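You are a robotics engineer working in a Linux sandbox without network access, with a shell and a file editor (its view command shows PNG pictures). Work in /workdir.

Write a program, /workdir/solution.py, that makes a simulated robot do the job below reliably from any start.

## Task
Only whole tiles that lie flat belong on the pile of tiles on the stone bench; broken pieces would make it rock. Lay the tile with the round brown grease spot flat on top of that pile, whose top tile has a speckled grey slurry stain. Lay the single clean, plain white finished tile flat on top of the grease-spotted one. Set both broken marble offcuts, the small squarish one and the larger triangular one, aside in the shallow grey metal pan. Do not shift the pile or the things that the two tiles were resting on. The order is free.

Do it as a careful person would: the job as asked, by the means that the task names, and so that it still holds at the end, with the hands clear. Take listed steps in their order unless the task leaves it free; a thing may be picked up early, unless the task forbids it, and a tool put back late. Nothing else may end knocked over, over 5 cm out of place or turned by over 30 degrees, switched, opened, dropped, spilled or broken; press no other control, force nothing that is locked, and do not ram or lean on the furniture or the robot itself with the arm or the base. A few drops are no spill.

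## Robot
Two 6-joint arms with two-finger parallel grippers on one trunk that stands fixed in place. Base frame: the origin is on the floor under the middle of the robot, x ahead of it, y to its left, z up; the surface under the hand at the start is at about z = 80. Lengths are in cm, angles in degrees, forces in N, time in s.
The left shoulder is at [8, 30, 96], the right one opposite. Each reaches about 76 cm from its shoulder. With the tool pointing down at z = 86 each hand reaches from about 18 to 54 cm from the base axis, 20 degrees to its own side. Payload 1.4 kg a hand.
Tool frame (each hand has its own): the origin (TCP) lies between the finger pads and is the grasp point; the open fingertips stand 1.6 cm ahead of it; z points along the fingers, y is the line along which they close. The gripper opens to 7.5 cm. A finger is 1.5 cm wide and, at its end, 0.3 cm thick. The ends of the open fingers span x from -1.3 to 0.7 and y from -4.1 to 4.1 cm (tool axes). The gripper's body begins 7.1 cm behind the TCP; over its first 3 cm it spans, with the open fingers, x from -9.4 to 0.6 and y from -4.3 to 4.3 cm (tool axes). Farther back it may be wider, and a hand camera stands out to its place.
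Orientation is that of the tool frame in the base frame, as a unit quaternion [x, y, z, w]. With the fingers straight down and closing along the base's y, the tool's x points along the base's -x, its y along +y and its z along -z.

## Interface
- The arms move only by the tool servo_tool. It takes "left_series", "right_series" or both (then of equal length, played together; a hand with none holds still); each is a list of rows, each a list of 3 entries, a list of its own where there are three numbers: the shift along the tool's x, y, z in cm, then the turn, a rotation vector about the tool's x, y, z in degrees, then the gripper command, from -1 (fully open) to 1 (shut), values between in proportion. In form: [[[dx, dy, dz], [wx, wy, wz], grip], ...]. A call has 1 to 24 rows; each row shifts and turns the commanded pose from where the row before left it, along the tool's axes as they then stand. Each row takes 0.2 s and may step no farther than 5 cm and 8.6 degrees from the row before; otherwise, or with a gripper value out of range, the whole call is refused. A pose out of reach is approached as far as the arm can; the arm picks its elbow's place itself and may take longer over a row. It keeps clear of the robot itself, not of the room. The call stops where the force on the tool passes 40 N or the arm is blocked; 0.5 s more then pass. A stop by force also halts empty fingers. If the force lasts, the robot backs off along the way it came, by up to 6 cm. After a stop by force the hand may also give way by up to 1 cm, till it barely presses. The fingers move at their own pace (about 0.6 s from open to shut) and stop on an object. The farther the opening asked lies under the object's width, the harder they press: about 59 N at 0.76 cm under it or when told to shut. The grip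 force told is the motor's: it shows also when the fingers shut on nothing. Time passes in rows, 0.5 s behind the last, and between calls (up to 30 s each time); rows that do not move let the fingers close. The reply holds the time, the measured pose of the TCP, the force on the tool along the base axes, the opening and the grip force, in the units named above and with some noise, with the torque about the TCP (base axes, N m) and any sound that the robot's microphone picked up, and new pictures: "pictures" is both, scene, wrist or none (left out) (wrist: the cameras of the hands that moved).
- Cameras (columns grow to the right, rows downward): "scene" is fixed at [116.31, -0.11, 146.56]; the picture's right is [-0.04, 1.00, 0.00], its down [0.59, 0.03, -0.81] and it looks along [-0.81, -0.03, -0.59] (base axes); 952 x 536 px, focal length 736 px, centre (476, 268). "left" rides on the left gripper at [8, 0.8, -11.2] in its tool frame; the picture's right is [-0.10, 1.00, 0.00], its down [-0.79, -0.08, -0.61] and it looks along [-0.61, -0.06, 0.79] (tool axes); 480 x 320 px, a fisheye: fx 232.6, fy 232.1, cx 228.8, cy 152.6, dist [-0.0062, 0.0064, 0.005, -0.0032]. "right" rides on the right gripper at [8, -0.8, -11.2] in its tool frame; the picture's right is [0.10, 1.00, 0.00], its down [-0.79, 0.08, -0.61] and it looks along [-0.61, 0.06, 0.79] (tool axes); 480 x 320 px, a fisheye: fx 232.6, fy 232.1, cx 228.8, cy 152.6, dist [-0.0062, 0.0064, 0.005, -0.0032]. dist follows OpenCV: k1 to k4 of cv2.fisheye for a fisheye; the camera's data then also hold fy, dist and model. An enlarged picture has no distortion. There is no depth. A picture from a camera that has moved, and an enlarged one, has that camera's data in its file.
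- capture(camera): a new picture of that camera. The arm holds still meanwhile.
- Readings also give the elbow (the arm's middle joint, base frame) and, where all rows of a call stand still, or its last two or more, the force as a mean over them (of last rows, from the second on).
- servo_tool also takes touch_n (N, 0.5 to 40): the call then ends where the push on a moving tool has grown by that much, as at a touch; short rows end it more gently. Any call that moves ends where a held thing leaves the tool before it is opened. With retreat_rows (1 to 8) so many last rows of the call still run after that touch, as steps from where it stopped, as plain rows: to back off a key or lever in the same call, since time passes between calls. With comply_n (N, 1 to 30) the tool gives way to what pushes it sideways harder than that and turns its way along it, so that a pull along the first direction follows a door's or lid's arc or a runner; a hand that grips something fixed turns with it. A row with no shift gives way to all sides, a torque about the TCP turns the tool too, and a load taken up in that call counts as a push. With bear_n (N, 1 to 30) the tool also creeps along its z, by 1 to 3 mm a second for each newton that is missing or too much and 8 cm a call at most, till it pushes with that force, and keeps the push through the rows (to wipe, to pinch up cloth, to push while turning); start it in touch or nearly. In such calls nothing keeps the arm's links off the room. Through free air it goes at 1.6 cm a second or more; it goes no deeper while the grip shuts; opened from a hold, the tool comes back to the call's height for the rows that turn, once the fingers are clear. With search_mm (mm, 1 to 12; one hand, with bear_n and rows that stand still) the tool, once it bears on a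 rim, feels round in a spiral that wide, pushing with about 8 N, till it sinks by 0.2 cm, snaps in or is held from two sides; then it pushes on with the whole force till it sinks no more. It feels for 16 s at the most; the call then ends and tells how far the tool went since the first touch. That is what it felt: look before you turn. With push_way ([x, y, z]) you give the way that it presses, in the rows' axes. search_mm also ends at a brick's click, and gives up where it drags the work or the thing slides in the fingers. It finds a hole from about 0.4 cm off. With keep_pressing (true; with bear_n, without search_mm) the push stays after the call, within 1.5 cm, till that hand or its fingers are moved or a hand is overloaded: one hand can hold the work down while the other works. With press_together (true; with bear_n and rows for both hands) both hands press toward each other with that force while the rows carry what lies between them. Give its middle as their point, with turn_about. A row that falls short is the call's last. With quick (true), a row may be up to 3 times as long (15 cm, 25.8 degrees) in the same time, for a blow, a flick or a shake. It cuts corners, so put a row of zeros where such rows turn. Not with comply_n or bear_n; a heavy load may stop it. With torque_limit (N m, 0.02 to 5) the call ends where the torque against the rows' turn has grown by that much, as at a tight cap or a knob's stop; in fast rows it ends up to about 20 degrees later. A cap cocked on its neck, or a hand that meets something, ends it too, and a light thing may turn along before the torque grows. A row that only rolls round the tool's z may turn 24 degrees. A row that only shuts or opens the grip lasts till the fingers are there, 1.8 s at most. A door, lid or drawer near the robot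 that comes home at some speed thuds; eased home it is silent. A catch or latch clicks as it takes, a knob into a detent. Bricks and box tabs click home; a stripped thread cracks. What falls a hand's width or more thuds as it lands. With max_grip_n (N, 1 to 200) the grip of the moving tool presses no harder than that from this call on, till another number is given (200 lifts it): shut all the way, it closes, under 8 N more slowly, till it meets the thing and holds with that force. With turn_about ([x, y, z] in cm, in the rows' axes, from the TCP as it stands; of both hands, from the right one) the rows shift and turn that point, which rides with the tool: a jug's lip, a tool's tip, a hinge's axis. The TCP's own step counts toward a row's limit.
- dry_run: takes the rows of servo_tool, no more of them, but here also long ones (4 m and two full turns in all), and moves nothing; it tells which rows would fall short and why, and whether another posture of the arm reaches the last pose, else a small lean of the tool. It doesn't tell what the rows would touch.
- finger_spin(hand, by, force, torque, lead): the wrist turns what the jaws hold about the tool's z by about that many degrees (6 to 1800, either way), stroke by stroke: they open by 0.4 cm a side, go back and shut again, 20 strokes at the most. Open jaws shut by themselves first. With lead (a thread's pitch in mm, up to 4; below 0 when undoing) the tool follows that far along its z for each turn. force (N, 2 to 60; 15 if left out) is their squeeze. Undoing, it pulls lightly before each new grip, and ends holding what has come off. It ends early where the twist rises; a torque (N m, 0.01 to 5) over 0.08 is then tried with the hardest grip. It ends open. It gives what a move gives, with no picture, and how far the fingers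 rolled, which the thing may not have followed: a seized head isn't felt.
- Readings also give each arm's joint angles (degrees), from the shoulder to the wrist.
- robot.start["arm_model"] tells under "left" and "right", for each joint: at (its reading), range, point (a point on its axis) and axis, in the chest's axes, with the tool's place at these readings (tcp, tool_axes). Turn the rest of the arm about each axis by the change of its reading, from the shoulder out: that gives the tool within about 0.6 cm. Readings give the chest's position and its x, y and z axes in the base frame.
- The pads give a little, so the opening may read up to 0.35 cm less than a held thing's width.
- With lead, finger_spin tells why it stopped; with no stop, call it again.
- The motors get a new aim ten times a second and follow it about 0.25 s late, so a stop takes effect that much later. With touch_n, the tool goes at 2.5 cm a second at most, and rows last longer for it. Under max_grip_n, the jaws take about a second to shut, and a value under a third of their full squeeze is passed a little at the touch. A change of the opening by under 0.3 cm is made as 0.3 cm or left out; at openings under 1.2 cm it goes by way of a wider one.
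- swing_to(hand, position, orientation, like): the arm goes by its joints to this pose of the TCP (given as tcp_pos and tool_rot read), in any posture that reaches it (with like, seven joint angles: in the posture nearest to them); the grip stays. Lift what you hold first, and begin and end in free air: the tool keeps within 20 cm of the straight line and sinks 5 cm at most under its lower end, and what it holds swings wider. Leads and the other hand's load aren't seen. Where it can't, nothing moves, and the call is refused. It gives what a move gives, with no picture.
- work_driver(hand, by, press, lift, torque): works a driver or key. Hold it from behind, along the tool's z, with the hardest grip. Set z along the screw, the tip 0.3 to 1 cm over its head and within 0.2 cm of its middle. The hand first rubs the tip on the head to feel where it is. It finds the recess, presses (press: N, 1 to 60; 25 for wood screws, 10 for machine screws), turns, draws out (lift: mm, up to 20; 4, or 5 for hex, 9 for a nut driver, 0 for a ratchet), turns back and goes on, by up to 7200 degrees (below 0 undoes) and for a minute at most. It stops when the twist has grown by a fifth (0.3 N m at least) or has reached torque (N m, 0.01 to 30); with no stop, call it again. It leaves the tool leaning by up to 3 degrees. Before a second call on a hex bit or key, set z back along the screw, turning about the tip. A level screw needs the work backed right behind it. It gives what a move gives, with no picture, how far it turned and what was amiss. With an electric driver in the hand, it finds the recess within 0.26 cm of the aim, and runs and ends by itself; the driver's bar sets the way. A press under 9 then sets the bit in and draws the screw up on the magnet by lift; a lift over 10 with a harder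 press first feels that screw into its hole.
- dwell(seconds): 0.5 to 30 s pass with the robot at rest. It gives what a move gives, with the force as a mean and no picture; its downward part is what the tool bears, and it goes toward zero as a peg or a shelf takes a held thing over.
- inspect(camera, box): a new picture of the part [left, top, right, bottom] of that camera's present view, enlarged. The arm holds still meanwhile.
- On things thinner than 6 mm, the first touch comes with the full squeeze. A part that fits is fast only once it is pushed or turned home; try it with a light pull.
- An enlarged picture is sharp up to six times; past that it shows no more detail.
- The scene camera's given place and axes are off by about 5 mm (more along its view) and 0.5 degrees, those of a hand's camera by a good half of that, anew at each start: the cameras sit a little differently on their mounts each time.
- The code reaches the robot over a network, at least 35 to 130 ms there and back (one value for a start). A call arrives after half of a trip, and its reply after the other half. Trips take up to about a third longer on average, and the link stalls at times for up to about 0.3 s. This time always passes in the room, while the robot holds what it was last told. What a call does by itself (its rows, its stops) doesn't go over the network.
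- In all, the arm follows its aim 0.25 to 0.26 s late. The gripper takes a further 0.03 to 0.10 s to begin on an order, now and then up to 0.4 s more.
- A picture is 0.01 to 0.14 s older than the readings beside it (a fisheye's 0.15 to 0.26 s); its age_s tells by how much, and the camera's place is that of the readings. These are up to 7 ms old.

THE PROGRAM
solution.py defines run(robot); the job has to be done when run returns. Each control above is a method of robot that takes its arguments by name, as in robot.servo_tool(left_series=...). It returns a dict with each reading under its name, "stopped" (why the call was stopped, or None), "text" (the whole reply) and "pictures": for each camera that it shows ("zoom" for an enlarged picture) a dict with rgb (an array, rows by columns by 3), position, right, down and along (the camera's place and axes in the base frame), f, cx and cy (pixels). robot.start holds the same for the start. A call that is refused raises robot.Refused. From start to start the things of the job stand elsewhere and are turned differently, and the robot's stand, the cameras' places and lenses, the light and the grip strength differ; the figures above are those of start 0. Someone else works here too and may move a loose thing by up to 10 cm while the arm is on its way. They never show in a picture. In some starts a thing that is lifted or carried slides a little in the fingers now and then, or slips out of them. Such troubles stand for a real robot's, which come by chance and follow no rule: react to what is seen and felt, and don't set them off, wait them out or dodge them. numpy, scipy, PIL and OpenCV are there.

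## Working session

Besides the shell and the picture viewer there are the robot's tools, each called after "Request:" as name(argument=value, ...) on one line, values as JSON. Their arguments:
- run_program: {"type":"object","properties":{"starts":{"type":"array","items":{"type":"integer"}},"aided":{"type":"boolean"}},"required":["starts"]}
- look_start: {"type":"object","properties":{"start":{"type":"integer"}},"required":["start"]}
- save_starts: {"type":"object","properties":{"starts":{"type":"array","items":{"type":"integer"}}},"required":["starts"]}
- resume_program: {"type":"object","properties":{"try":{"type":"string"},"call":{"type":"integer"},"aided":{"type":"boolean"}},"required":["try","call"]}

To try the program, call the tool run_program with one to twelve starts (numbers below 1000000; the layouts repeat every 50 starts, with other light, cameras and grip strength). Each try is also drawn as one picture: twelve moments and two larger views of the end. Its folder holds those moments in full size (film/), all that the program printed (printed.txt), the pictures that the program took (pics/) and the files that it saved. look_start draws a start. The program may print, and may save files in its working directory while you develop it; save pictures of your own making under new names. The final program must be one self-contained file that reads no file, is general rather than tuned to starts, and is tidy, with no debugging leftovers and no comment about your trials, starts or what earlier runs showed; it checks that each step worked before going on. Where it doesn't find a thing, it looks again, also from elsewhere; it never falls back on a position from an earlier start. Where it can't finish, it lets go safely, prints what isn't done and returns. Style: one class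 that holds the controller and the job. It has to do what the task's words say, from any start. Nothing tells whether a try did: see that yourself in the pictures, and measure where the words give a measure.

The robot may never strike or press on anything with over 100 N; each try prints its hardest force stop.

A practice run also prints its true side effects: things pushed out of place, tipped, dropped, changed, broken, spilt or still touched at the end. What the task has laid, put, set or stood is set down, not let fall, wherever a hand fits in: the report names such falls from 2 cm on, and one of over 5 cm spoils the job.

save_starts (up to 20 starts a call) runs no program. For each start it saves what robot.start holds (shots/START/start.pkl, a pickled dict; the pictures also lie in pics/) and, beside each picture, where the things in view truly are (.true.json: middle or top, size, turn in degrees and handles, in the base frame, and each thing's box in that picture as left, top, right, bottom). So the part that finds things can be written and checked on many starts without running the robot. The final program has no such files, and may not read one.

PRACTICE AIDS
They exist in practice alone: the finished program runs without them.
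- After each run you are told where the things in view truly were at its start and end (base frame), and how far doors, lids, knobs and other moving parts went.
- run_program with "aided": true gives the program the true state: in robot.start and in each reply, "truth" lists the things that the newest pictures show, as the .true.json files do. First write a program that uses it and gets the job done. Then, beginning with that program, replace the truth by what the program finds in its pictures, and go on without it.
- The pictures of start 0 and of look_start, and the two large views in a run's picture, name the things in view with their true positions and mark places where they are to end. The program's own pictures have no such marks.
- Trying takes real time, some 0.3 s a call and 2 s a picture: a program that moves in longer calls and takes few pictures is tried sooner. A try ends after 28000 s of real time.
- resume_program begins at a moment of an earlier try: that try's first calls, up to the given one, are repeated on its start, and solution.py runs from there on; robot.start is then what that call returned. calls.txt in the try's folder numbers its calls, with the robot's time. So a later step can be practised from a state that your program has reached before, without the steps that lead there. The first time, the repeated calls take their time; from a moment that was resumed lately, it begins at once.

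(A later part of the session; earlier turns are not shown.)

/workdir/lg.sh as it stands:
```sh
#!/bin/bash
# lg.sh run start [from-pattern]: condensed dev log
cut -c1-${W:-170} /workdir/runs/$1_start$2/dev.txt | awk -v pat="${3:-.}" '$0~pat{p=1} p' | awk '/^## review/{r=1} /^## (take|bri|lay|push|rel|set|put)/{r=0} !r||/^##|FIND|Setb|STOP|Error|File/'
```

Request:
run_program(starts=[267], aided=true)

```text
start 267: the program ran to its end; ended at 333 s after 274 calls; force stops 0; side effects: none; picture: runs/057_start267/film.png
truly, at the start (base frame, cm): grease-spotted tile middle [58.5, -10.2, 87.5], turned 90.0 degrees; slurry-stained tile middle [59.0, 10.0, 90.5], turned 90.0 degrees; finished tile middle [56.4, 32.5, 93.0], turned 90.0 degrees; marble offcut middle [43.7, 12.2, 80.5], turned -77.0 degrees; settling pan middle [40.7, -0.4, 81.1], turned -80.0 degrees; marble offcut middle [43.5, -33.9, 80.5], turned -175.0 degrees; drying rack middle [59.0, -15.0, 83.5], turned 90.0 degrees; spare polishing wheel middle [56.5, 32.9, 86.2], turned 90.0 degrees; raw tile middle [59.0, 10.0, 88.5], turned 90.0 degrees; batch card middle [68.0, -48.0, 80.1], turned -90.0 degrees; raw tile middle [59.0, 10.0, 89.5], turned 90.0 degrees; raw tile middle [59.0, 10.0, 87.5], turned 90.0 degrees; raw tile middle [59.0, 10.0, 84.5], turned 90.0 degrees; raw tile middle [59.0, 10.0, 83.5], turned 90.0 degrees; raw tile middle [59.0, 10.0, 82.5], turned 90.0 degrees; raw tile middle [59.0, 10.0, 81.5], turned 90.0 degrees
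truly, at the end (base frame, cm): grease-spotted tile middle [59.2, 10.2, 91.5], turned 89.0 degrees; slurry-stained tile middle [59.2, 10.0, 90.5], turned 90.0 degrees; finished tile middle [59.1, 11.1, 92.5], turned 90.0 degrees; marble offcut middle [36.7, 0.6, 80.9], turned -45.0 degrees; settling pan middle [40.7, -0.4, 81.1], turned -80.0 degrees; marble offcut middle [43.0, -1.4, 80.9], turned -116.0 degrees; spare polishing wheel middle [56.5, 32.9, 86.3], turned 90.0 degrees; batch card middle [68.0, -48.0, 80.1], turned -90.0 degrees; drying rack middle [59.0, -15.0, 83.5], turned 90.0 degrees
truly, parts that move: bench scale tare button slides from 0 (shut) to 2 (open) mm: -0 at the start, -0 to -0 on the way, -0 at the end
Done.
END calls 274 t=333 cpu 59
```

```bash
cd /workdir && cp main.py solution.py && W=170 ./lg.sh 057 267 | sed -n '/## lay_tile/,$p' | grep -v " rack\| wheel\| tria\| smal" | head -130
```

```text
## lay_tile 132 t=173 ['grease-spotted tile']
 reach right call 134 [52.07 -6.1  94.49] miss [ 0.    0.07 -0.19 -0.22  0.21 -0.1 ] F [2.9, 1.8, -7.0] w 0.97
 obs 135 s  grea 0.97 [-0.21 -0.9  -0.26]/0.4 tilt 4.4/3
 obs 136 r d0.0 grea 0.56 [-0.18 -0.95 -0.21]/0.4 tilt 4.2/3
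 reach right call 138 [49.09 15.66 94.64] miss [ 0.01 -0.03 -0.18 -0.44  0.35  0.08] F [-4.2, -6.6, -1.3] w 0.97
 obs 139 s  grea 0.88 [-0.12 -1.2  -0.12]/-1.4 tilt 0.9/3
 obs 140 r d0.0 pile 0.23 [-0.07 -0.51 -0.28]/0.1
 obs 140 r d0.0 grea 0.50 [-0.15 -1.19 -0.13]/-1.4 tilt 0.9/3
 reach right call 144 [49.08 15.63 92.43] miss [ 0.01  0.   -0.21  0.03  0.35  0.11] F [-1.3, -0.7, -6.5] w 0.97
 obs 145 s  grea 0.96 [-0.12 -1.23 -0.01]/-1.3 tilt 0.4/4
 obs 146 r d0.0 pile 0.00 [-0.07 -0.51 -0.28]/0.1
 obs 146 r d0.1 grea 0.56 [-0.16 -1.1  -0.21]/-1.2 tilt 0.7/4
 reach right call 150 [49.08 15.49 91.25] miss [ 0.07 -0.03  0.27  0.66 -0.44 -0.04] F [0.8, 1.7, -3.2] w 0.97
## release_tile 150 t=189 ['grease-spotted tile', np.float64(91.71591019723367), np.float64(0.0)]
 bear right call 151 0.0 moved [-0.01  0.   -0.22  1.61  0.    0.16] F [0.7, 3.6, 0.8] 50.8
 grip right call 152 1.6 -> 1.56 0.0 moved [-0.09  0.09  0.11  1.04 -0.09 -0.  ] F [0.4, 0.5, -0.1]
 reach right call 153 [49.15 15.47 91.52] miss [-0.   -0.3  -0.28  1.31 -0.89  0.06] F [0.5, 3.3, 1.3] w 1.56
 grip right call 154 2.258486469314468 -> 2.27 0.3 moved [-0.04 -0.06 -0.32 -0.47  0.21 -0.  ] F [-0.4, 1.4, 1.7]
 reach right call 155 [49.15 15.47 91.52] miss [-0.08 -0.11 -0.63 -0.35  0.17  0.04] F [-1.7, -2.5, -2.6] w 2.27
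 grip right call 156 3.187975707547833 -> 3.17 0.0 moved [ 0.07 -0.02 -0.01  0.34  0.12 -0.  ] F [-0.7, 0.3, -2.1]
 reach right call 157 [49.15 15.47 91.52] miss [-0.08  0.01 -0.43 -0.63  0.11  0.21] F [-0.6, -1.8, -1.8] w 3.17
 grip right call 158 4.5 -> 4.47 0.1 moved [ 0.1  -0.01  0.31  0.18 -0.06 -0.4 ] F [-0.5, -1.0, -1.1]
 reach right call 159 [49.15 15.47 91.52] miss [0.03 0.13 0.02 0.11 0.19 0.27] F [3.6, 6.6, -2.8] w 4.47
 reach right call 160 [47.67 15.46 91.54] miss [ 0.15 -0.13  0.06  0.01 -0.25 -0.21] F [4.2, 6.5, -4.7] w 4.47
 reach right call 161 [46.16 15.32 91.53] miss [-0.05 -0.08 -0.13 -0.23  0.05  0.05] F [4.7, 8.5, -4.3] w 4.47
 reach right call 162 [44.66 15.18 91.52] miss [-0.04 -0.01  0.11  0.13 -0.2   0.08] F [5.5, 9.8, -5.0] w 4.47
 reach right call 163 [44.66 15.18 99.52] miss [ 0.09  0.06 -0.19  0.09  0.08  0.03] F [-2.3, -3.8, -1.7] w 4.47
 obs 164 s  grea 1.00 [-0.08 -0.67 -0.25]/0.2
## push_tile 164 t=205 ['grease-spotted tile']
 reach right call 167 [ 30. -44. 102.] miss [-0.07  0.06 -0.11  0.31  0.61  0.03] F [-2.6, -0.5, 0.8] w 4.47
 reach left call 169 [44.49  9.58 96.44] miss [ 0.08  0.1  -0.01  0.39 -0.33 -0.12] F [-3.9, 2.5, -2.8] w 7.5
 obs 170 l d0.4 grea 0.84 [-0.1  -0.64 -0.27]/0.2 | fini 0.96 [-0.19 -0.42 -0.23]/0.1
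 reach left call 172 [44.49  9.57 91.46] miss [ 0.02 -0.03  0.   -0.09  0.07 -0.02] F [0.3, -0.3, 3.5] w 7.5
 obs 173 l d0.1 grea 1.00 [-0.08 -0.68 -0.24]/0.2 | fini 1.00 [-0.17 -0.42 -0.23]/0.1
 reach left call 174 [45.89  9.6  91.45] miss [-0.06 -0.01 -0.1  -0.08 -0.29  0.13] F [-8.2, 3.4, -1.6] w 7.5
 reach left call 175 [47.17  9.61 91.44] miss [-0.35  0.09  0.01  0.21  0.61 -0.08] F [-5.6, 2.4, -0.7] w 7.5
 reach left call 176 [48.45  9.62 91.43] miss [-0.22 -0.09 -0.11  0.51  0.83 -0.31] F [-6.2, 2.8, -1.5] w 7.5
 reach left call 178 [49.74  9.64 91.41] miss [ 0.02 -0.04 -0.11 -0.06 -0.05 -0.21] F [3.6, -2.6, 0.9] w 7.5
 reach left call 179 [44.49  9.6  91.44] miss [ 0.7   0.04  0.12 -0.19 -1.24 -0.03] F [6.0, -2.6, 1.2] w 7.5
 reach left call 180 [44.49  9.6  96.44] miss [-0.03 -0.08 -0.14 -0.22 -0.41  0.2 ] F [-0.6, 0.5, -2.5] w 7.5
 obs 181 s  grea 0.80 [-0.16 -0.64 -0.24]/-0.3
## bring 181 t=228 ['finished tile']
## take_tile 181 t=228 ['finished tile']
 reach left call 183 [ 45.53  27.51 102.26] miss [-0.01 -0.   -0.11 -0.04  0.06 -0.08] F [-2.7, 0.7, 2.8] w 6.6
 obs 184 l d0.0 grea 0.76 [-0.19 -0.58 -0.28]/-0.2 | fini 1.00 [-0.23 -0.41 -0.22]/0.1
 reach left call 186 [45.52 27.48 94.28] miss [-0.02  0.05 -0.07  0.09  0.11  0.12] F [0.6, -1.0, 3.7] w 6.6
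 obs 187 l d0.1 grea 0.98 [-0.19 -0.55 -0.3 ]/-0.3 | fini 0.93 [-0.22 -0.42 -0.21]/0.1
 reach left call 188 [46.99 27.8  94.15] miss [ 0.01  0.06 -0.02 -0.04  0.37 -0.01] F [-3.2, 0.2, 2.8] w 6.6
 reach left call 189 [48.47 28.04 94.22] miss [-0.08 -0.03  0.03 -0.04 -0.14  0.14] F [-4.5, 1.7, 3.7] w 6.6
 reach left call 190 [49.95 28.27 94.29] miss [ 0.07  0.03 -0.   -0.19 -0.13 -0.09] F [0.4, -1.1, -0.8] w 6.6
 obs 191 l d0.0 grea 1.00 [-0.2  -0.54 -0.31]/-0.3 | fini 0.95 [-0.22 -0.43 -0.2 ]/0.1
 grip left call 200 1.1 -> 1.14 4.6 moved [ 0.03  0.01 -0.62  0.26  0.94 -0.12] F [-0.4, -1.3, 0.4]
 grip left call 201 0.0 -> 0.99 51.5 moved [ 0.11 -0.02  0.48 -0.21 -1.21 -0.07] F [-1.3, -0.4, -0.3]
 bear left call 202 1.0 moved [ 0.2  -0.06  0.12  0.08 -0.19  0.04] F [-3.2, -0.1, -5.1] 51.1
## lay_tile 202 t=257 ['finished tile']
 reach left call 204 [50.39 28.21 97.79] miss [-0.05 -0.01 -0.16 -0.11  0.32  0.24] F [0.9, 0.3, -8.3] w 0.99
 obs 205 s  fini 1.00 [-0.2  -0.51 -0.28]/0.1 tilt 6.9/7
 obs 206 l d0.0 fini 0.58 [-0.19 -0.47 -0.26]/0.2 tilt 6.8/7
 reach left call 208 [49.01  5.86 97.56] miss [ 0.03  0.09  0.1  -0.14 -0.17  0.01] F [-2.1, 2.6, -3.0] w 0.99
 obs 209 s  fini 0.97 [-0.1  -1.33 -0.08]/-1.0 tilt 2.8/1
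 obs 210 l d0.2 grea 0.82 [-0.2  -0.52 -0.32]/-0.2
 obs 210 l d0.0 fini 0.50 [-0.07 -1.5   0.03]/-1.1 tilt 2.6/1
 reach left call 213 [49.01  6.78 93.54] miss [ 0.04 -0.05 -0.08 -0.29  0.06 -0.33] F [2.3, -2.9, -7.8] w 0.99
 obs 214 s  fini 1.00 [-0.09 -1.56  0.15]/-0.6 tilt 0.2/3
 obs 215 l d0.0 grea 0.42 [-0.2  -0.52 -0.33]/-0.2
 obs 215 l d0.0 fini 0.52 [-0.11 -1.53  0.14]/-0.6 tilt 0.3/3
 reach left call 219 [49.01  6.84 92.24] miss [ 0.04  0.    0.33  0.34 -0.3   0.2 ] F [1.4, -3.4, -2.7] w 0.99
## release_tile 219 t=273 ['finished tile', np.float64(92.67509309248712), np.float64(0.0)]
 bear left call 220 0.0 moved [-0.05  0.05 -0.17  0.67  0.34 -0.32] F [-0.7, -0.5, 4.9] 51.4
 grip left call 221 1.6 -> 1.58 0.1 moved [-0.07 -0.08  0.12  0.3  -0.04  0.05] F [0.0, 0.6, 0.2]
 reach left call 222 [49.05  6.84 92.58] miss [-0.09  0.1  -0.63 -0.94  0.4  -0.06] F [-1.9, 1.2, 4.1] w 1.61
 grip left call 223 2.258486469314468 -> 2.29 0.2 moved [-0.01 -0.08  0.18 -0.09 -0.35 -0.22] F [-0.4, -0.4, 0.6]
 reach left call 224 [49.05  6.84 92.58] miss [ 0.01  0.26 -0.63  0.11  0.9   0.09] F [-0.1, -0.9, -3.7] w 2.29
 grip left call 225 3.187975707547833 -> 3.19 0.0 moved [-0.01  0.07 -0.09 -0.01  0.11  0.11] F [-1.1, 0.0, -2.0]
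 reach left call 226 [49.05  6.84 92.58] miss [-0.05 -0.03 -0.18  0.29  0.24 -0.03] F [1.6, 0.5, -3.3] w 3.19
 grip left call 227 4.5 -> 4.49 0.1 moved [ 0.03  0.02  0.07  0.07 -0.16  0.06] F [-0.5, 0.4, -1.0]
 reach left call 228 [49.05  6.84 92.58] miss [ 0.04  0.05 -0.13  0.29  0.13  0.08] F [-0.1, -0.1, -0.9] w 4.49
 reach left call 229 [47.61  6.6  92.49] miss [-0.05 -0.12 -0.02 -0.04 -0.08 -0.08] F [3.3, -3.1, -4.1] w 4.49
 reach left call 230 [46.12  6.31 92.54] miss [ 0.06  0.03  0.07 -0.07  0.14 -0.32] F [1.9, -1.3, -3.6] w 4.49
 reach left call 231 [44.63  6.01 92.58] miss [-0.02 -0.   -0.02 -0.02 -0.12  0.1 ] F [4.7, -3.2, -4.7] w 4.49
 reach left call 232 [ 44.63   6.01 100.58] miss [ 0.06  0.18 -0.02 -0.03 -0.11  0.11] F [1.9, -0.9, -3.3] w 4.49
 obs 233 s  fini 1.00 [-0.12 -0.75 -0.24]/0.5
## push_tile 233 t=288 ['finished tile']
 reach left call 235 [43.65 10.45 97.45] miss [ 0.01 -0.01 -0.01 -0.32  0.01  0.13] F [2.9, -3.3, 2.4] w 7.48
 obs 236 l d0.1 grea 0.75 [-0.19 -0.61 -0.34]/0.8 | fini 0.62 [-0.12 -0.72 -0.26]/0.5
 reach left call 239 [43.65 10.46 92.44] miss [ 0.05 -0.01 -0.03 -0.12 -0.11 -0.03] F [5.9, -4.9, 1.0] w 7.48
 obs 240 l d0.2 grea 0.59 [-0.19 -0.63 -0.31]/0.8 | fini 0.77 [-0.13 -0.7  -0.28]/0.5
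 reach left call 241 [45.2  10.52 92.32] miss [-0.03 -0.04  0.02 -0.12  0.02  0.05] F [-7.8, 3.4, -2.5] w 7.48
 reach left call 242 [46.71 10.52 92.34] miss [-0.49  0.09  0.01  0.36  0.89 -0.18] F [-6.2, 2.4, -1.0] w 7.48
 reach left call 243 [48.22 10.51 92.36] miss [-0.08 -0.03 -0.14  0.05  0.42 -0.31] F [-7.2, 2.6, -1.3] w 7.48
 reach left call 245 [49.74 10.5  92.38] miss [ 0.08 -0.05 -0.13 -0.04  0.21 -0.01] F [-7.8, 3.5, -2.0] w 7.48
 reach left call 246 [43.64 10.5  92.42] miss [ 0.85  0.01  0.25 -0.02 -1.46  0.24] F [7.0, -3.6, 0.7] w 7.48
 reach left call 247 [43.64 10.5  97.42] miss [-0.06  0.03  0.01 -0.1  -0.38  0.23] F [-0.7, 0.7, -3.3] w 7.48
 obs 248 s  fini 0.79 [-0.2  -0.64 -0.31]/-0.3
## review 248 t=305 []
FIND pan 273 9 True [ 0.55 -1.1   0.  ]/2.0
```

```bash
cd /workdir && cmp main.py solution.py && sed -n 76,330p solution.py
```

```text
# The outer and the inner edge that an open finger shows to its hand's camera, in the tool's axes.
FINGER_OUTLINE = np.array([[[0.6, 5.94, -4.8], [0.6, 4.45, -1.25], [0.6, 4.01, 1.2]],
                           [[-4.44, 4.0, -2.5], [-2.06, 3.82, 0.0], [-0.93, 3.79, 1.2]]])

# Degrees that each joint's motor yields per N m, and by which friction holds the joint back.
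SOFTNESS = np.array([0.72, 0.72, 0.72, 5.7, 5.7, 5.7])
FRICTION = np.array([0.15, 0.55, 0.35, 0.2, 0.2, 0.2])

# Standard deviations that the filter starts with.
ARM_DOUBT = [1.5] * 6 + [0.1, 0.15, 0.4, 0.5, 0.8] + [0.6] * 3 + [0.7] * 3 + [0.15] * 3
ARM_GIVE = [0.05, 0.05, 0.5, 0.7, 0.5]
DRIFT_DOUBT = [0.15] * 3 + [0.3] * 3
MOUNT_DOUBT = [0.25] * 3 + [0.3] * 3
SCENE_DOUBT = [0.7] * 3 + [0.5] * 3


# ------------------------------------------------------------------ geometry

def turn(vector):
    """Rotation matrices of rotation vectors."""
    vector = np.array(vector, float)
    matrix = Rotation.from_rotvec(vector.reshape(-1, 3), degrees=True).as_matrix()
    return matrix.reshape(vector.shape + (3,))


def pose(position=(0, 0, 0), rotation=np.eye(3)):
    position, rotation = np.asarray(position, float), np.asarray(rotation)
    result = np.zeros(np.broadcast_shapes(position.shape[:-1], rotation.shape[:-2]) + (4, 4))
    result[..., :3, :3], result[..., :3, 3], result[..., 3, 3] = rotation, position, 1.0
    return result


def hand_pose(position, yaw, pitch, roll=0):
    """A tool that points to the yaw and dips by the pitch; unrolled, its jaws close sideways."""
    yaw, pitch, roll = (np.array(angle)[..., None] for angle in (yaw, pitch, roll))
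    return pose(position, turn(yaw * UP) @ turn((90 + pitch) * [0, 1, 0]) @ turn(roll * UP))


def place(poses):
    return poses[..., :3, 3]


def axes(poses):
    return poses[..., :3, :3]


def heading(poses):
    return np.degrees(np.arctan2(poses[..., 1, 0], poses[..., 0, 0]))


def apply(poses, points):
    return points @ np.swapaxes(axes(poses), -1, -2) + place(poses)[..., None, :]


def shifted(poses, shift):
    return pose(place(poses) + shift, axes(poses))


def nudged(poses, step):
    """Poses shifted and turned about their own origins by six-vectors in base axes."""
    return pose(place(poses) + step[..., :3], turn(step[..., 3:]) @ axes(poses))


def levelled(where):
    """A tile's pose laid level, with its x axis pointing away from the robot."""
    return pose(place(where), turn(((heading(where) + 90) % 180 - 90) * UP))


def leaned(where, limit):
    """A slab's axes, turned the shortest way until it slopes by no more than the limit."""
    normal = where[:3, 2] * np.copysign(1, where[2, 2])
    slope = np.degrees(np.arctan2(norm(normal[:2]), normal[2]))
    return turn(max(slope - limit, 0) * unit(np.cross(normal, UP))) @ axes(where)


def tipped(where, pivot, angle):
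    """A tile's pose with the near end raised about a line on its underside, at x = pivot."""
    hinge = pose([pivot, 0, -SLAB])
    return where @ hinge @ pose(rotation=turn([0, angle, 0])) @ np.linalg.inv(hinge)


def step_between(start, end):
    """The six-vector by which start must be nudged to become end."""
    rotation = axes(end) @ np.swapaxes(axes(start), -1, -2)
    vector = Rotation.from_matrix(rotation.reshape(-1, 3, 3)).as_rotvec(degrees=True)
    return np.concatenate([place(end) - place(start), vector.reshape(rotation.shape[:-1])], -1)


def lever(arm):
    """How a nudge of one pose moves another that rides on it at the given offset."""
    matrix = np.eye(6)
    matrix[:3, 3:] = np.radians(np.cross(np.eye(3), arm)).T
    return matrix


def norm(vectors):
    return np.linalg.norm(vectors, axis=-1)


def unit(vectors):
    return vectors / (norm(vectors)[..., None] + 1e-9)


def at_height(outline, z):
    return np.concatenate([outline, np.full(outline.shape[:-1] + (1,), float(z))], -1)


def slab_corners(outline):
    return np.concatenate([at_height(outline, 0), at_height(outline, -SLAB)])


def grounded(outline, poses):
    """A slab's poses, raised or lowered until its lowest corner is on the bench."""
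    return shifted(poses, (BENCH - apply(poses, slab_corners(outline))[..., 2:].min(-2)) * UP)


def around(where, reach):
    """The square region about a pose, as its bounds in x and y."""
    x, y, _ = place(where)
    return x - reach, x + reach, y - reach, y + reach


def outward(outline):
    """Outward normals of an outline's sides."""
    sides = unit(np.roll(outline, -1, 0) - outline)
    return np.stack([sides[:, 1], -sides[:, 0]], -1)


def outside(outline, points):
    """How far points lie outside a convex outline; below zero inside."""
    x, y = np.moveaxis(points[..., :2], -1, 0).copy()
    return reduce(np.maximum, (normal[0] * x + normal[1] * y - normal @ corner
                               for corner, normal in zip(outline, outward(outline))))


def distance(solid, points):
    """Signed distance of points from an upright prism (outline, bottom, top)."""
    outline, bottom, top = solid
    beside = outside(outline, points)
    over = np.maximum(points[..., 2] - top, bottom - points[..., 2])
    return (np.hypot(np.maximum(beside, 0), np.maximum(over, 0))
            + np.minimum(np.maximum(beside, over), 0))


def pixels(picture, camera, points):
    """Where points show in a picture taken from the camera pose."""
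    local = (points - place(camera)) @ axes(camera)
    if "dist" in picture:
        radius = norm(local[..., :2]) + 1e-9
        angle = np.arctan2(radius, local[..., 2])
        bend = 1 + sum(k * angle ** (2 * i + 2) for i, k in enumerate(picture["dist"]))
        scale = np.where(angle < 1.08, angle * bend, 9.0) / radius
    else:
        scale = 1 / np.maximum(local[..., 2], 1e-3)
    focal = [picture["f"], picture.get("fy", picture["f"])]
    return local[..., :2] * scale[..., None] * focal + [picture["cx"] - 0.5, picture["cy"] - 0.5]


def in_frame(image, spots, border=3):
    return ((spots > border) & (spots < np.array(image.shape[1::-1]) - 1 - border)).all(-1)


def sample(image, spots):
    return map_coordinates(image, [spots[..., 1], spots[..., 0]], order=1, mode="nearest")


class Setback(Exception):
    """A step did not work out and has to be tried anew."""


class TileJob:
    """The controller of both arms and the job that they do."""

    def __init__(self, robot):
        self.robot = robot
        self.reply = robot.start
        self.random = np.random.default_rng(0)
        self.state, self.doubt = np.zeros(0), np.zeros((0, 0))
        self.scene_slot = self.new_slot(SCENE_DOUBT)
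        self.scene = robot.start["pictures"]["scene"]
        self.arms = {hand: self.describe_arm(hand) for hand in HANDS}
        self.things = {}
        self.last_places = {}
        self.stains = {}
        self.stacked = []
        self.setbacks = Counter()

    @property
    def top(self):
        """The name of the pile's uppermost tile that lies flush."""
        return ("pile", *self.stacked)[-1]

    # -------------------------------------------------------------- kinematics

    def describe_arm(self, hand):
        """An arm's geometry and its camera's mount, with room in the filter for their errors."""
        start = self.robot.start
        model = start["arm_model"][hand]
        chest = pose(start["chest position"], np.transpose(start["chest axes"]))
        arm = Record(
            at=np.array(model["at"])[JOINTS],
            limits=np.array(model["range"])[JOINTS],
            points=apply(chest, np.array(model["point"])[JOINTS]),
            axes=unit(np.array(model["axis"])[JOINTS] @ axes(chest).T),
            tool=chest @ pose(model["tcp"], Rotation.from_matrix(
                np.transpose(model["tool_axes"])).as_matrix()),
            slot=self.new_slot(ARM_DOUBT + DRIFT_DOUBT),
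            mount_slot=self.new_slot(MOUNT_DOUBT),
            fingers=Record(name="fingers", kind="fingers", pose=pose(), holder=hand, slot=self.new_slot([0] * 6)),
            opening=OPEN, squeeze=TILE_SQUEEZE, load=None, borne=0.0,
            lead=np.zeros(6), seen_at=self.reading(hand))
        self.state[arm.slot[6:11]] = ARM_GIVE
        reach = np.linalg.lstsq(np.c_[arm.axes[4], -arm.axes[5]],
                                arm.points[5] - arm.points[4], rcond=None)[0]
        wrist = arm.points[4] + reach[0] * arm.axes[4]
        arm.wrist = (wrist - place(arm.tool)) @ axes(arm.tool)
        arm.links = norm(np.diff([*arm.points[1:4], wrist], axis=0))
        pointing = arm.tool[:3, 2]
        arm.signs = np.sign([arm.axes[0, 2], 1, 1, 1,
                             arm.axes[4] @ np.cross(pointing, arm.axes[1]),
                             arm.axes[5] @ pointing])
        arm.zero = arm.at - arm.signs * self.link_angles(arm, arm.tool)
        arm.mount = np.linalg.inv(self.reading(hand)) @ self.stated_camera(start["pictures"][hand])
        return arm

    @staticmethod
    def link_angles(arm, tools):
        """Closed-form angles between the links; not a number where out of reach."""
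        wrist = place(tools) + axes(tools) @ arm.wrist - arm.points[0]
        swing = np.arctan2(wrist[..., 1], wrist[..., 0])
        ahead = np.stack([np.cos(swing), np.sin(swing), 0 * swing], -1)
        side = np.cross(UP, ahead)
        along_side = np.einsum("...i,...ij->...j", side, axes(tools))
        pitch = np.arctan2((tools[..., :3, 2] * ahead).sum(-1), tools[..., 2, 2])
        pitch = (pitch + np.pi / 2) % (2 * np.pi) - np.pi / 2
        upper, fore, last = arm.links
        shoulder = arm.points[1] - arm.points[0]
        out = norm(wrist[..., :2]) - norm(shoulder[:2]) - last * np.sin(pitch)
        high = wrist[..., 2] - shoulder[2] - last * np.cos(pitch)
        cosine = (out ** 2 + high ** 2 - upper ** 2 - fore ** 2) / (2 * upper * fore)
        elbow = np.arccos(np.where(np.abs(cosine) < 1, cosine, np.nan))
        lift = np.arctan2(out, high) - np.arctan2(fore * np.sin(elbow), upper + fore * np.cos(elbow))
        return np.degrees(np.stack([
            swing, lift, elbow, pitch - lift - elbow,
            np.arcsin(np.clip(along_side[..., 2], -1, 1)),
            np.arctan2(along_side[..., 0], along_side[..., 1])], -1))

    def joints_for(self, hand, tools):
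        arm = self.arms[hand]
        return arm.zero + arm.signs * self.link_angles(arm, tools)

    def forward(self, hand, joints):
        """Tool poses, and the joints' points and axes, at these joint angles."""
        arm = self.arms[hand]
```

```bash
cd /workdir && cat src/30_find.py
```

```text
    # -------------------------------------------------------------- finding things

    def from_above(self, view, kind, z, region, cell):
        """A channel redrawn as a map of the plane at height z, with rows along y: the map,
        the cells' places, and which cells the camera sees."""
        grid = np.stack(np.meshgrid(np.arange(*region[:2], cell), np.arange(*region[2:], cell)), -1)
        spots = pixels(view.picture, view.camera, at_height(grid, z)).astype(np.float32)
        flat = cv2.remap(view.channels[kind], spots[..., 0], spots[..., 1], cv2.INTER_LINEAR,
                         borderMode=cv2.BORDER_REPLICATE)
        coarse = at_height(grid[::3, ::3], z)
        shown = self.visible(view, coarse.reshape(-1, 3)).reshape(coarse.shape[:2])
        return flat, grid, shown.repeat(3, 0).repeat(3, 1)[:len(grid), :grid.shape[1]]

    def score_map(self, view, kind, outline, z, region, cell, yaws, unseen=0.15):
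        """How well an outline at height z fits at each cell: the score, its yaw and the cell's
        place.  It scores by its weakest sides, so that a blotch or a corner does not pass."""
        flat, grid, shown = self.from_above(view, kind, z, region, cell)
        flat = cv2.GaussianBlur(flat, (0, 0), 0.7)
        pad = int(norm(outline).max() / cell) + 3
        rows, columns = flat.shape

        def moved(image, step):
            matrix = np.float32([[1, 0, -step[0]], [0, 1, -step[1]]])
            return cv2.warpAffine(image, matrix, (columns, rows), borderMode=cv2.BORDER_REPLICATE)

        def along(padded, spots):
            corners = np.round(spots / cell).astype(int) + pad
            return sum(padded[j:j + rows, i:i + columns] for i, j in corners) / len(corners)

        cover = np.pad(shown.astype(np.float32), pad)
        best, best_yaw = np.zeros(flat.shape, np.float32), np.zeros(flat.shape)
        for yaw in yaws:
            corners = outline @ turn(yaw * UP)[:2, :2].T
            score = np.ones(flat.shape, np.float32)
            for start, end, normal in zip(corners, np.roll(corners, -1, 0), outward(corners)):
                step = normal * {"pan": 1.2 / cell, "rim": 2, "marble": 1.5}[kind]
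                inner, outer = moved(flat, -step), moved(flat, step)
                if kind == "pan":
                    contrast = np.tanh((inner + outer) / 2 - np.abs(inner - outer) / 4 - flat)
                elif kind == "rim":
                    contrast = np.tanh(flat - np.minimum(inner, outer))
                else:
                    contrast = np.tanh(inner - outer) * np.clip(inner - 2.6, 0, 1)
                spots = start + np.linspace(0.12, 0.88, 8 if kind == "marble" else 14)[:, None] * (end - start)
                side = along(np.pad(contrast * shown, pad), spots) + unseen * (1 - along(cover, spots))
                score *= np.maximum(side, 0.01)
            best_yaw[score > best] = yaw
            best = np.maximum(best, score)
        return best ** (1 / len(outline)), best_yaw, at_height(grid, z)

    def search(self, views, *arguments, **options):
        """The best place for an outline in any of the views, as (score, pose)."""
        found = []
        for view in views:
            scores, yaws, places = self.score_map(view, *arguments, **options)
            index = np.unravel_index(scores.argmax(), scores.shape)
            found.append((scores[index], pose(places[index], turn(yaws[index] * UP))))
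        return max(found, key=lambda fit: fit[0])

    def tile_faces(self, views, heights):
        """The three places on which the views agree best that a tile's top face lies there."""
        total, strongest, yaws = 0.0, 0.0, 0.0
        for view in views:
            scores, yaw, places = map(np.array, zip(*(self.score_map(
                view, "marble", TILE, z, TILE_REGION, 0.4, range(0, 180, 6)) for z in heights)))
            total = total + gaussian_filter(maximum_filter(scores ** 2, (2, 7, 7)), (0.6, 2.5, 2.5), mode="nearest")
            yaws, strongest = np.where(scores > strongest, yaw, yaws), np.maximum(scores, strongest)
        found = []
        for _ in range(3):
            index = np.unravel_index(total.argmax(), total.shape)
            offsets = places - places[index]
            yaw = yaws.ravel()[(strongest * (norm(offsets) < 2.5)).argmax()]
            found.append(pose(places[index], turn(yaw * UP)))
            total[norm(offsets[..., :2]) < 11] = 0
        return found

    def stain(self, views, face):
        """How much darker in blue a face's middle is than its border, by the sharpest views."""
        grid = np.array(list(product(np.linspace(-6.3, 6.3, 43), np.linspace(-4.8, 4.8, 33))))
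        points, total, weights = apply(face.pose, at_height(grid, 0)), 0.0, 1e-9
        for view in views:
            shown = self.visible(view, points, face)
            middle, border = shown[norm(grid) < 3], shown[norm(grid) > 5]
            if middle.mean() > 0.8 and border.mean() > 0.3:
                spots = pixels(view.picture, view.camera, points)
                blue = sample(view.rgb[..., 2], spots)
                weight = np.linalg.eigvalsh(np.cov(spots.T))[0]
                total += weight * (1 - np.percentile(blue[norm(grid) < 3][middle], 10)
                                   / np.median(blue[norm(grid) > 5][border]))
                weights += weight
        return total / weights

    def recognise(self, views, tile):
        """Whether the face that shows in a tile's place is its own, and not the pile's top one."""
        own, beneath = self.stains[tile.name], self.stains[self.top]
        return (self.stain(views, tile) - beneath) * (own - beneath) > 0.35 * (own - beneath) ** 2

    def rack_under(self, views, face):
        """How well a wooden rack under the face explains the views, and where it stands."""
        (x, y, top), cell = place(face.pose) - SLAB * UP, 0.4
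        wood = other = 0
        for view, z in product(views, (top - 0.8, BENCH + 0.8)):
            flat, grid, shown = self.from_above(view, "rack", z, around(face.pose, 20), cell)
            wood, other = wood + (shown & (flat > 1)), other + (shown & (flat <= 1))
        evidence = np.clip((wood - 2.0 * other) / (wood + other + 1), -1, 1).astype(np.float32)
        found = []
        for yaw in heading(levelled(face.pose)) + np.array([0, -6, 6, -12, 12]):
            kernel = outside(RACK, (grid - [x, y])[22:-21, 22:-21] @ turn(yaw * UP)[:2, :2]) < 0
            score = cv2.filter2D(evidence, -1, (kernel / kernel.sum()).astype(np.float32))
            score[norm(grid - [x, y]) > 9] = -1
            index = np.unravel_index(score.argmax(), score.shape)
            found.append((score[index], pose([*grid[index], top], turn(yaw * UP))))
        return max(found, key=lambda fit: fit[0])

    def fit_faces(self, views, need):
        """Add the three tile faces, and go through the views again with the readings of their
        time to place the faces exactly.  An early false match spoils the later ones, so the best
        of several orders is kept.  False, and all is undone, unless the faces are borne out."""
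        faces = self.tile_faces(views, np.arange(BENCH + 1, BENCH + 19, 1.5))
        present, before, fits = self.reply, (self.state, self.doubt), []
        for first in range(0, len(views), len(views) // 5 + 1):
            self.things, (self.state, self.doubt), shares = {}, before, {}
            for number, where in enumerate(faces):
                self.add_thing(number, "marble", TILE, SLAB, where, [1.2, 1.2, 1.4, 0.05, 0.05, 4], TILE_MASS)
            for view, face in product(views[first:] + views[:first], self.things.values()):
                self.reply = view.reply
                shares.setdefault(face.name, []).extend(self.observe(view, [face]).values())
            if all(seen and np.median(seen) > need for seen in shares.values()):
                fits.append((np.mean(sum(shares.values(), [])), self.things, self.state, self.doubt))
        _, self.things, self.state, self.doubt = max(fits, key=lambda fit: fit[0], default=(0, {}, *before))
        for view in views:
            self.reply = view.reply
            self.refresh(view)
        self.reply = present
        return bool(fits)

    def name_tiles(self, views):
        """Tell the three faces apart by their stains and by what they lie on, and add the supports."""
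        faces = list(self.things.values())
        stains = {face.name: self.stain(views, face) for face in faces}
        racks = {face.name: self.rack_under(views, face) for face in faces}
        clean, *stained = sorted(faces, key=lambda face: stains[face.name])
        pile, spotted = sorted(stained, key=lambda face: stains[face.name] + max(racks[face.name][0], 0) / 2)
        self.things = {}
        self.stains = {name: stains[face.name] for name, face in zip(("pile", *TILES), (pile, spotted, clean))}
        for face, name in ((spotted, TILES[0]), (clean, TILES[1])):
            (score, rack), top = racks[face.name], place(face.pose)[2] - SLAB
            if score > 0.1:
                self.add_thing(name + " support", "rack", RACK, top - BENCH, rack, [1.1, 1.1, 0.1, 0.05, 0.05, 4])
            else:
                self.add_thing(name + " support", "wheel", WHEEL, top - BENCH, shifted(face.pose, -SLAB * UP),
                               [0.9, 0.9, 0.05, 0.05, 0.05, 0.05])
            face.name, self.things[name] = name, face
        pile.name, pile.height, self.things["pile"] = "pile", place(pile.pose)[2] - BENCH, pile

    def find_pan(self, views):
        """Search the views for the pan, whose walls show as dark bands.  True if it was found."""
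        score, where = self.search(views, "pan", PAN, BENCH + PAN_HEIGHT / 2, WITHIN_REACH, 0.25, range(0, 180, 3))
        if score > 0.55:
            self.add_thing("pan", "pan", PAN, PAN_HEIGHT, shifted(where, PAN_HEIGHT / 2 * UP), [0.4] * 6)
        return score > 0.55

    def confirm_pan(self, view):
        """Whether a close view, which may show only a part of the pan's rim, bears its place out."""
        pan = self.things["pan"]
        score, where = self.search([view], "rim", PAN, BENCH + PAN_HEIGHT, around(pan.pose, 13), 0.2,
                                   heading(pan.pose) + np.arange(-6, 7, 1.5), unseen=0.5)
        if score > 0.58 and norm(place(where) - place(pan.pose)) < 2:
            pan.pose = where
            return True
        return False

    def find_offcut(self, name, views):
        """Search the views for an offcut, if need be also upside down.  True if it was found."""
        self.forget(name)
        fits = []
        for outline in (OFFCUTS[name], OFFCUTS[name][::-1] * [-1, 1]):
            if not fits or fits[0][0] < 0.9:
                score, where = self.search(views, "marble", outline, BENCH + SLAB, WITHIN_REACH, 0.2, range(0, 360, 6))
                fits.append((score - 0.04 * len(fits), where, outline))
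        score, where, outline = max(fits, key=lambda fit: fit[0])
        if score < 0.9 and len(views) > 1 and self.find_fallen(name, views):
            return True
        if score > LIKENESS[name]:
            self.add_thing(name, "offcut", outline, SLAB, where, [0.9, 0.9, 0.1, 0.05, 0.05, 5], OFFCUT_MASS)
        return name in self.things

    def find_tile(self, name, views):
        """Search for a tile on its support, on the pile and on the bench.  True if it was found."""
        self.forget(name)
        for base in (self.things[name + " support"], self.things[self.top]):
            score, where = self.search(views, "marble", TILE, place(base.pose)[2] + SLAB,
                                       around(base.pose, 18), 0.4, range(0, 180, 4))
            if score > 0.75 and outside(self.prism(base)[0], place(where)) < 0:
                tile = self.add_thing(name, "marble", TILE, SLAB, where, [0.8, 0.8, 0.3, 1, 1, 4], TILE_MASS)
                if self.recognise(views, tile):
                    return True
                del self.things[name]
        return self.find_fallen(name, views)

    def edge_field(self, views, grid, cell):
        """What the views agree on at each place of a grid in space, as four rows: the way in which
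        brightness rises there, and a matrix M for which d M d rates an edge along d.  It is blank
        close to the known things, and counts against an edge inside them."""
        field, count = 0, 1.5
        for view in views:
            slope = cv2.Sobel(view.channels["offcut"], -1, 1, 0) + 1j * cv2.Sobel(view.channels["offcut"], -1, 0, 1)
            slope /= np.hypot(np.abs(slope), 1.0)
            spots = pixels(view.picture, view.camera, grid)
            coarse = grid[::3, ::3, ::3]
            shown = self.visible(view, coarse.reshape(-1, 3)).reshape(coarse.shape[:3])
            shown = shown[np.ix_(*(np.minimum((np.arange(n) + 1) // 3, (n - 1) // 3) for n in grid.shape[:3]))]
            span = cell * view.picture["f"] / norm(grid.mean((0, 1, 2)) - place(view.camera))
            blur = float(np.clip(0.4 * span, 0.7, 3))
            single, double = (sample(gaussian_filter(slope.conj() ** power, blur) * blur, spots)[..., None]
                              for power in (1, 2))
            motion = unit(np.stack(np.gradient((spots @ [1, 1j]).astype(np.complex64)), -1)) * 2 ** 0.5
            rows = np.concatenate([single, -double * motion], -1) * shown[..., None]
            field, count = field + (rows[..., None] * motion[..., None, :]).real, count + shown
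        field /= count[..., None, None]
        room = self.room(grid)
        field[room < 0.7] = np.eye(4, 3, -1) * np.minimum(room[room < 0.7, None, None] + 0.6, 0)
        return field

    @staticmethod
    def rate_slab(outline, poses, field, origin, cell):
        """How well a slab at these poses fits an edge field: by edges along all its sides and,
        the more so the smaller it is, by faces that are brighter the more they look up."""
        top, foot = np.split(slab_corners(outline), 2)
        starts, ends = np.array([top, foot, top]), np.array([np.roll(top, -1, 0), np.roll(foot, -1, 0), foot])
        points = np.linspace(starts, ends, 11, axis=2)[:, :, 1::2]
        ways, normals, ups = unit(ends - starts)[0], at_height(outward(outline), 0), np.tile(UP, (len(top), 1))
        faces = np.array([[ups, -ups, normals], [normals, normals, np.roll(normals, 1, 0)]])
        into_faces = np.array([[-normals, -normals, ways], [-ups, ups, -np.roll(ways, 1, 0)]])
        cells = np.round((apply(poses, points.reshape(-1, 3)) - origin) / cell).astype(int)
        cells = np.ravel_multi_index(np.moveaxis(cells, -1, 0), field.shape[:3], mode="clip")
        edges = field.reshape(-1, 4, 3)[cells.reshape(len(poses), *points.shape[:3])].mean(3)
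        ways = ways @ np.swapaxes(axes(poses), -1, -2)
        sides = np.einsum("nsi,nsij,nsj->ns", ways, edges[:, :2, :, 1:].mean(1), ways)
        light = np.maximum(np.einsum("fesi,ni->nfes", faces, poses[:, 2, :3]), 0) ** 2
        rise = np.einsum("nfes,fesi,nesi->n", light, into_faces, edges[..., 0, :] @ axes(poses)[:, None])
        share = min(0.5, 1.6 / norm(outline).max())
        return ((np.maximum(sides, -0.03) + 0.04).prod(1) ** ((1 - share) / len(outline))
                * (np.maximum(rise / light.sum((1, 2, 3)), -0.01) + 0.04) ** share)

    def fit_slab(self, outline, views, near):
        """The best pose near a place for a slab that touches the bench in any attitude, and its
        score: the best of many guesses climb through ever sharper copies of the edge field."""
        size = 2 * norm(outline).max()
        cell, (left, right, front, back) = 0.2 + size / 77, around(near, 12 + size / 2)
        grid = np.moveaxis(np.mgrid[left:right:cell, front:back:cell, BENCH - cell:BENCH + 0.9 * size + 1:cell], 0, -1)
        field, origin = self.edge_field(views, grid, cell), grid[0, 0, 0]
        x, y, yaw, tilt = self.random.uniform([left, front, 0, 0], [right, back, 360, 180], (150000, 4)).T
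        lowest = self.random.choice(np.degrees(np.arctan2(*outward(outline).T)), len(x))
        rotations = Rotation.from_euler("ZXZ", np.c_[yaw, tilt, lowest + 180], degrees=True).as_matrix()
        crowd = grounded(outline, pose(np.c_[x, y, 0 * x], rotations))
        for stage, blur in enumerate(np.geomspace(max(size / 14, 0.5), cell / 2, 6)):
            soft = gaussian_filter(field, (blur / cell,) * 3 + (0, 0)) * float(np.hypot(1, blur / cell))

            def rate(poses):
                return np.concatenate([self.rate_slab(outline, part, soft, origin, cell)
                                       for part in np.array_split(poses, len(poses) // 4000 + 1)])

            crowd = crowd[np.argsort(-rate(crowd))[:int(1000 / 1.6 ** stage)]]
            for _ in range(4):
                steps = self.random.normal(0, blur * np.repeat([0.7, 100 / size], 3), (len(crowd), 16, 6))
                brood = grounded(outline, nudged(crowd[:, None], steps * np.linspace(0, 1.2, 16)[:, None]))
                crowd = brood[np.arange(len(crowd)), rate(brood.reshape(-1, 4, 4)).reshape(-1, 16).argmax(1)]
        scores = rate(crowd)
        return scores.max(), crowd[scores.argmax()]

    def find_fallen(self, name, views):
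        """Search near its last place for a tile or offcut that leans on something or stands on
        edge.  True if it was found.  A tile's x axis is made to point down or away."""
        if name not in self.last_places:
            return False
        outline = OFFCUTS.get(name, TILE)
        score, where = self.fit_slab(outline, views, self.last_places[name])
        if score < 0.18 or name in OFFCUTS and abs(where[2, 2]) > 0.98:
            return False
        if name in TILES:
            x, z = np.sign([where[0, 0] - where[2, 0], where[2, 2]])
            where = where @ pose([0, 0, min(z, 0) * SLAB], np.diag([x, x * z, z]))
        kind, mass = ("marble", TILE_MASS) if name in TILES else ("offcut", OFFCUT_MASS)
        self.add_thing(name, kind, outline, SLAB, where, [0.6, 0.6, 0.3, 3, 3, 3], mass).fallen = True
        return True

    def sweep(self, higher=0):
        """Views of the bench from several places of each empty hand, and then from the scene
        camera with those hands out of the way.  After a setback the places vary a little."""
        empty = [hand for hand in HANDS if self.arms[hand].load is None]
        for hand, ((x, y, z), yaw, pitch) in product(empty, OUTLOOKS):
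            x, y = (x, y) + self.random.uniform(-3, 3, 2) * any(self.setbacks.values())
            outlook = hand_pose([x, y * SIDES[hand], BENCH + z + higher], yaw * SIDES[hand], pitch - 2.5 * higher)
            self.make_room_for(hand)
            if self.clearance(hand, outlook, OPEN) > 1 and self.leeway(hand, outlook) > 0:
                self.travel(hand, outlook)
                yield self.capture(hand)
        for hand in empty:
            self.rest(hand)
        yield self.capture("scene")

    def survey(self):
        """Find the pile, the two tiles and what they rest on, the pan and the offcuts.  The outline
        of the open fingers tells how the hands' cameras sit on their mounts."""
        self.things, views = {}, []
        for hand in HANDS:
            tool = self.tool(hand)
            self.reach(hand, shifted(tool, [-2, 0, BENCH + 20 - place(tool)[2]]), pace=3)
        for higher, need in ((0, 0.75), (6, FOUND)):
            for view in self.sweep(higher):
                views.append(view)
                if view.source in HANDS:
                    self.observe(view, [self.arms[view.source].fingers])
            if self.fit_faces(views, need):
                break
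        else:
            raise Setback("the pile and the two tiles were not all found")
        zooms = [(self.zoom_view(face), face) for face in self.things.values()]
        self.name_tiles(views + [view for view, face in zooms if view and self.observe(view, [face])])
        self.find_pan(views)
        for name in OFFCUTS:
            self.find_offcut(name, views)
        self.watch([self.things[name + " support"] for name in TILES])

    def review(self):
        """Look everything over, and search for what is not where it was."""
        loose = {**dict.fromkeys(OFFCUTS, self.find_offcut), **dict.fromkeys(TILES, self.find_tile)}
        for name in loose.keys() & self.things.keys():
            self.loosen(self.things[name], [0.3, 0.3, 0, 0, 0, 2])
        for higher in (0, 6):
            views, votes = [], dict.fromkeys(loose, 0)
            for view in self.sweep(higher):
                views.append(view)
                for name, share in self.take_in(view).items():
                    votes[name] = votes.get(name, 0) + (1 if share >= FOUND else -0.6)
            found = [self.find_pan(views)]
            found += [votes[name] > 0 or name in self.stacked or find(name, views) for name, find in loose.items()]
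            if all(found):
                break
        if self.stacked:
            top = self.things[self.stacked.pop()]
            if self.is_flush(top, 1.5) and (top.name == TILES[0] or votes[top.name] > 0 and self.recognise(views, top)):
                self.stacked.append(top.name)
```

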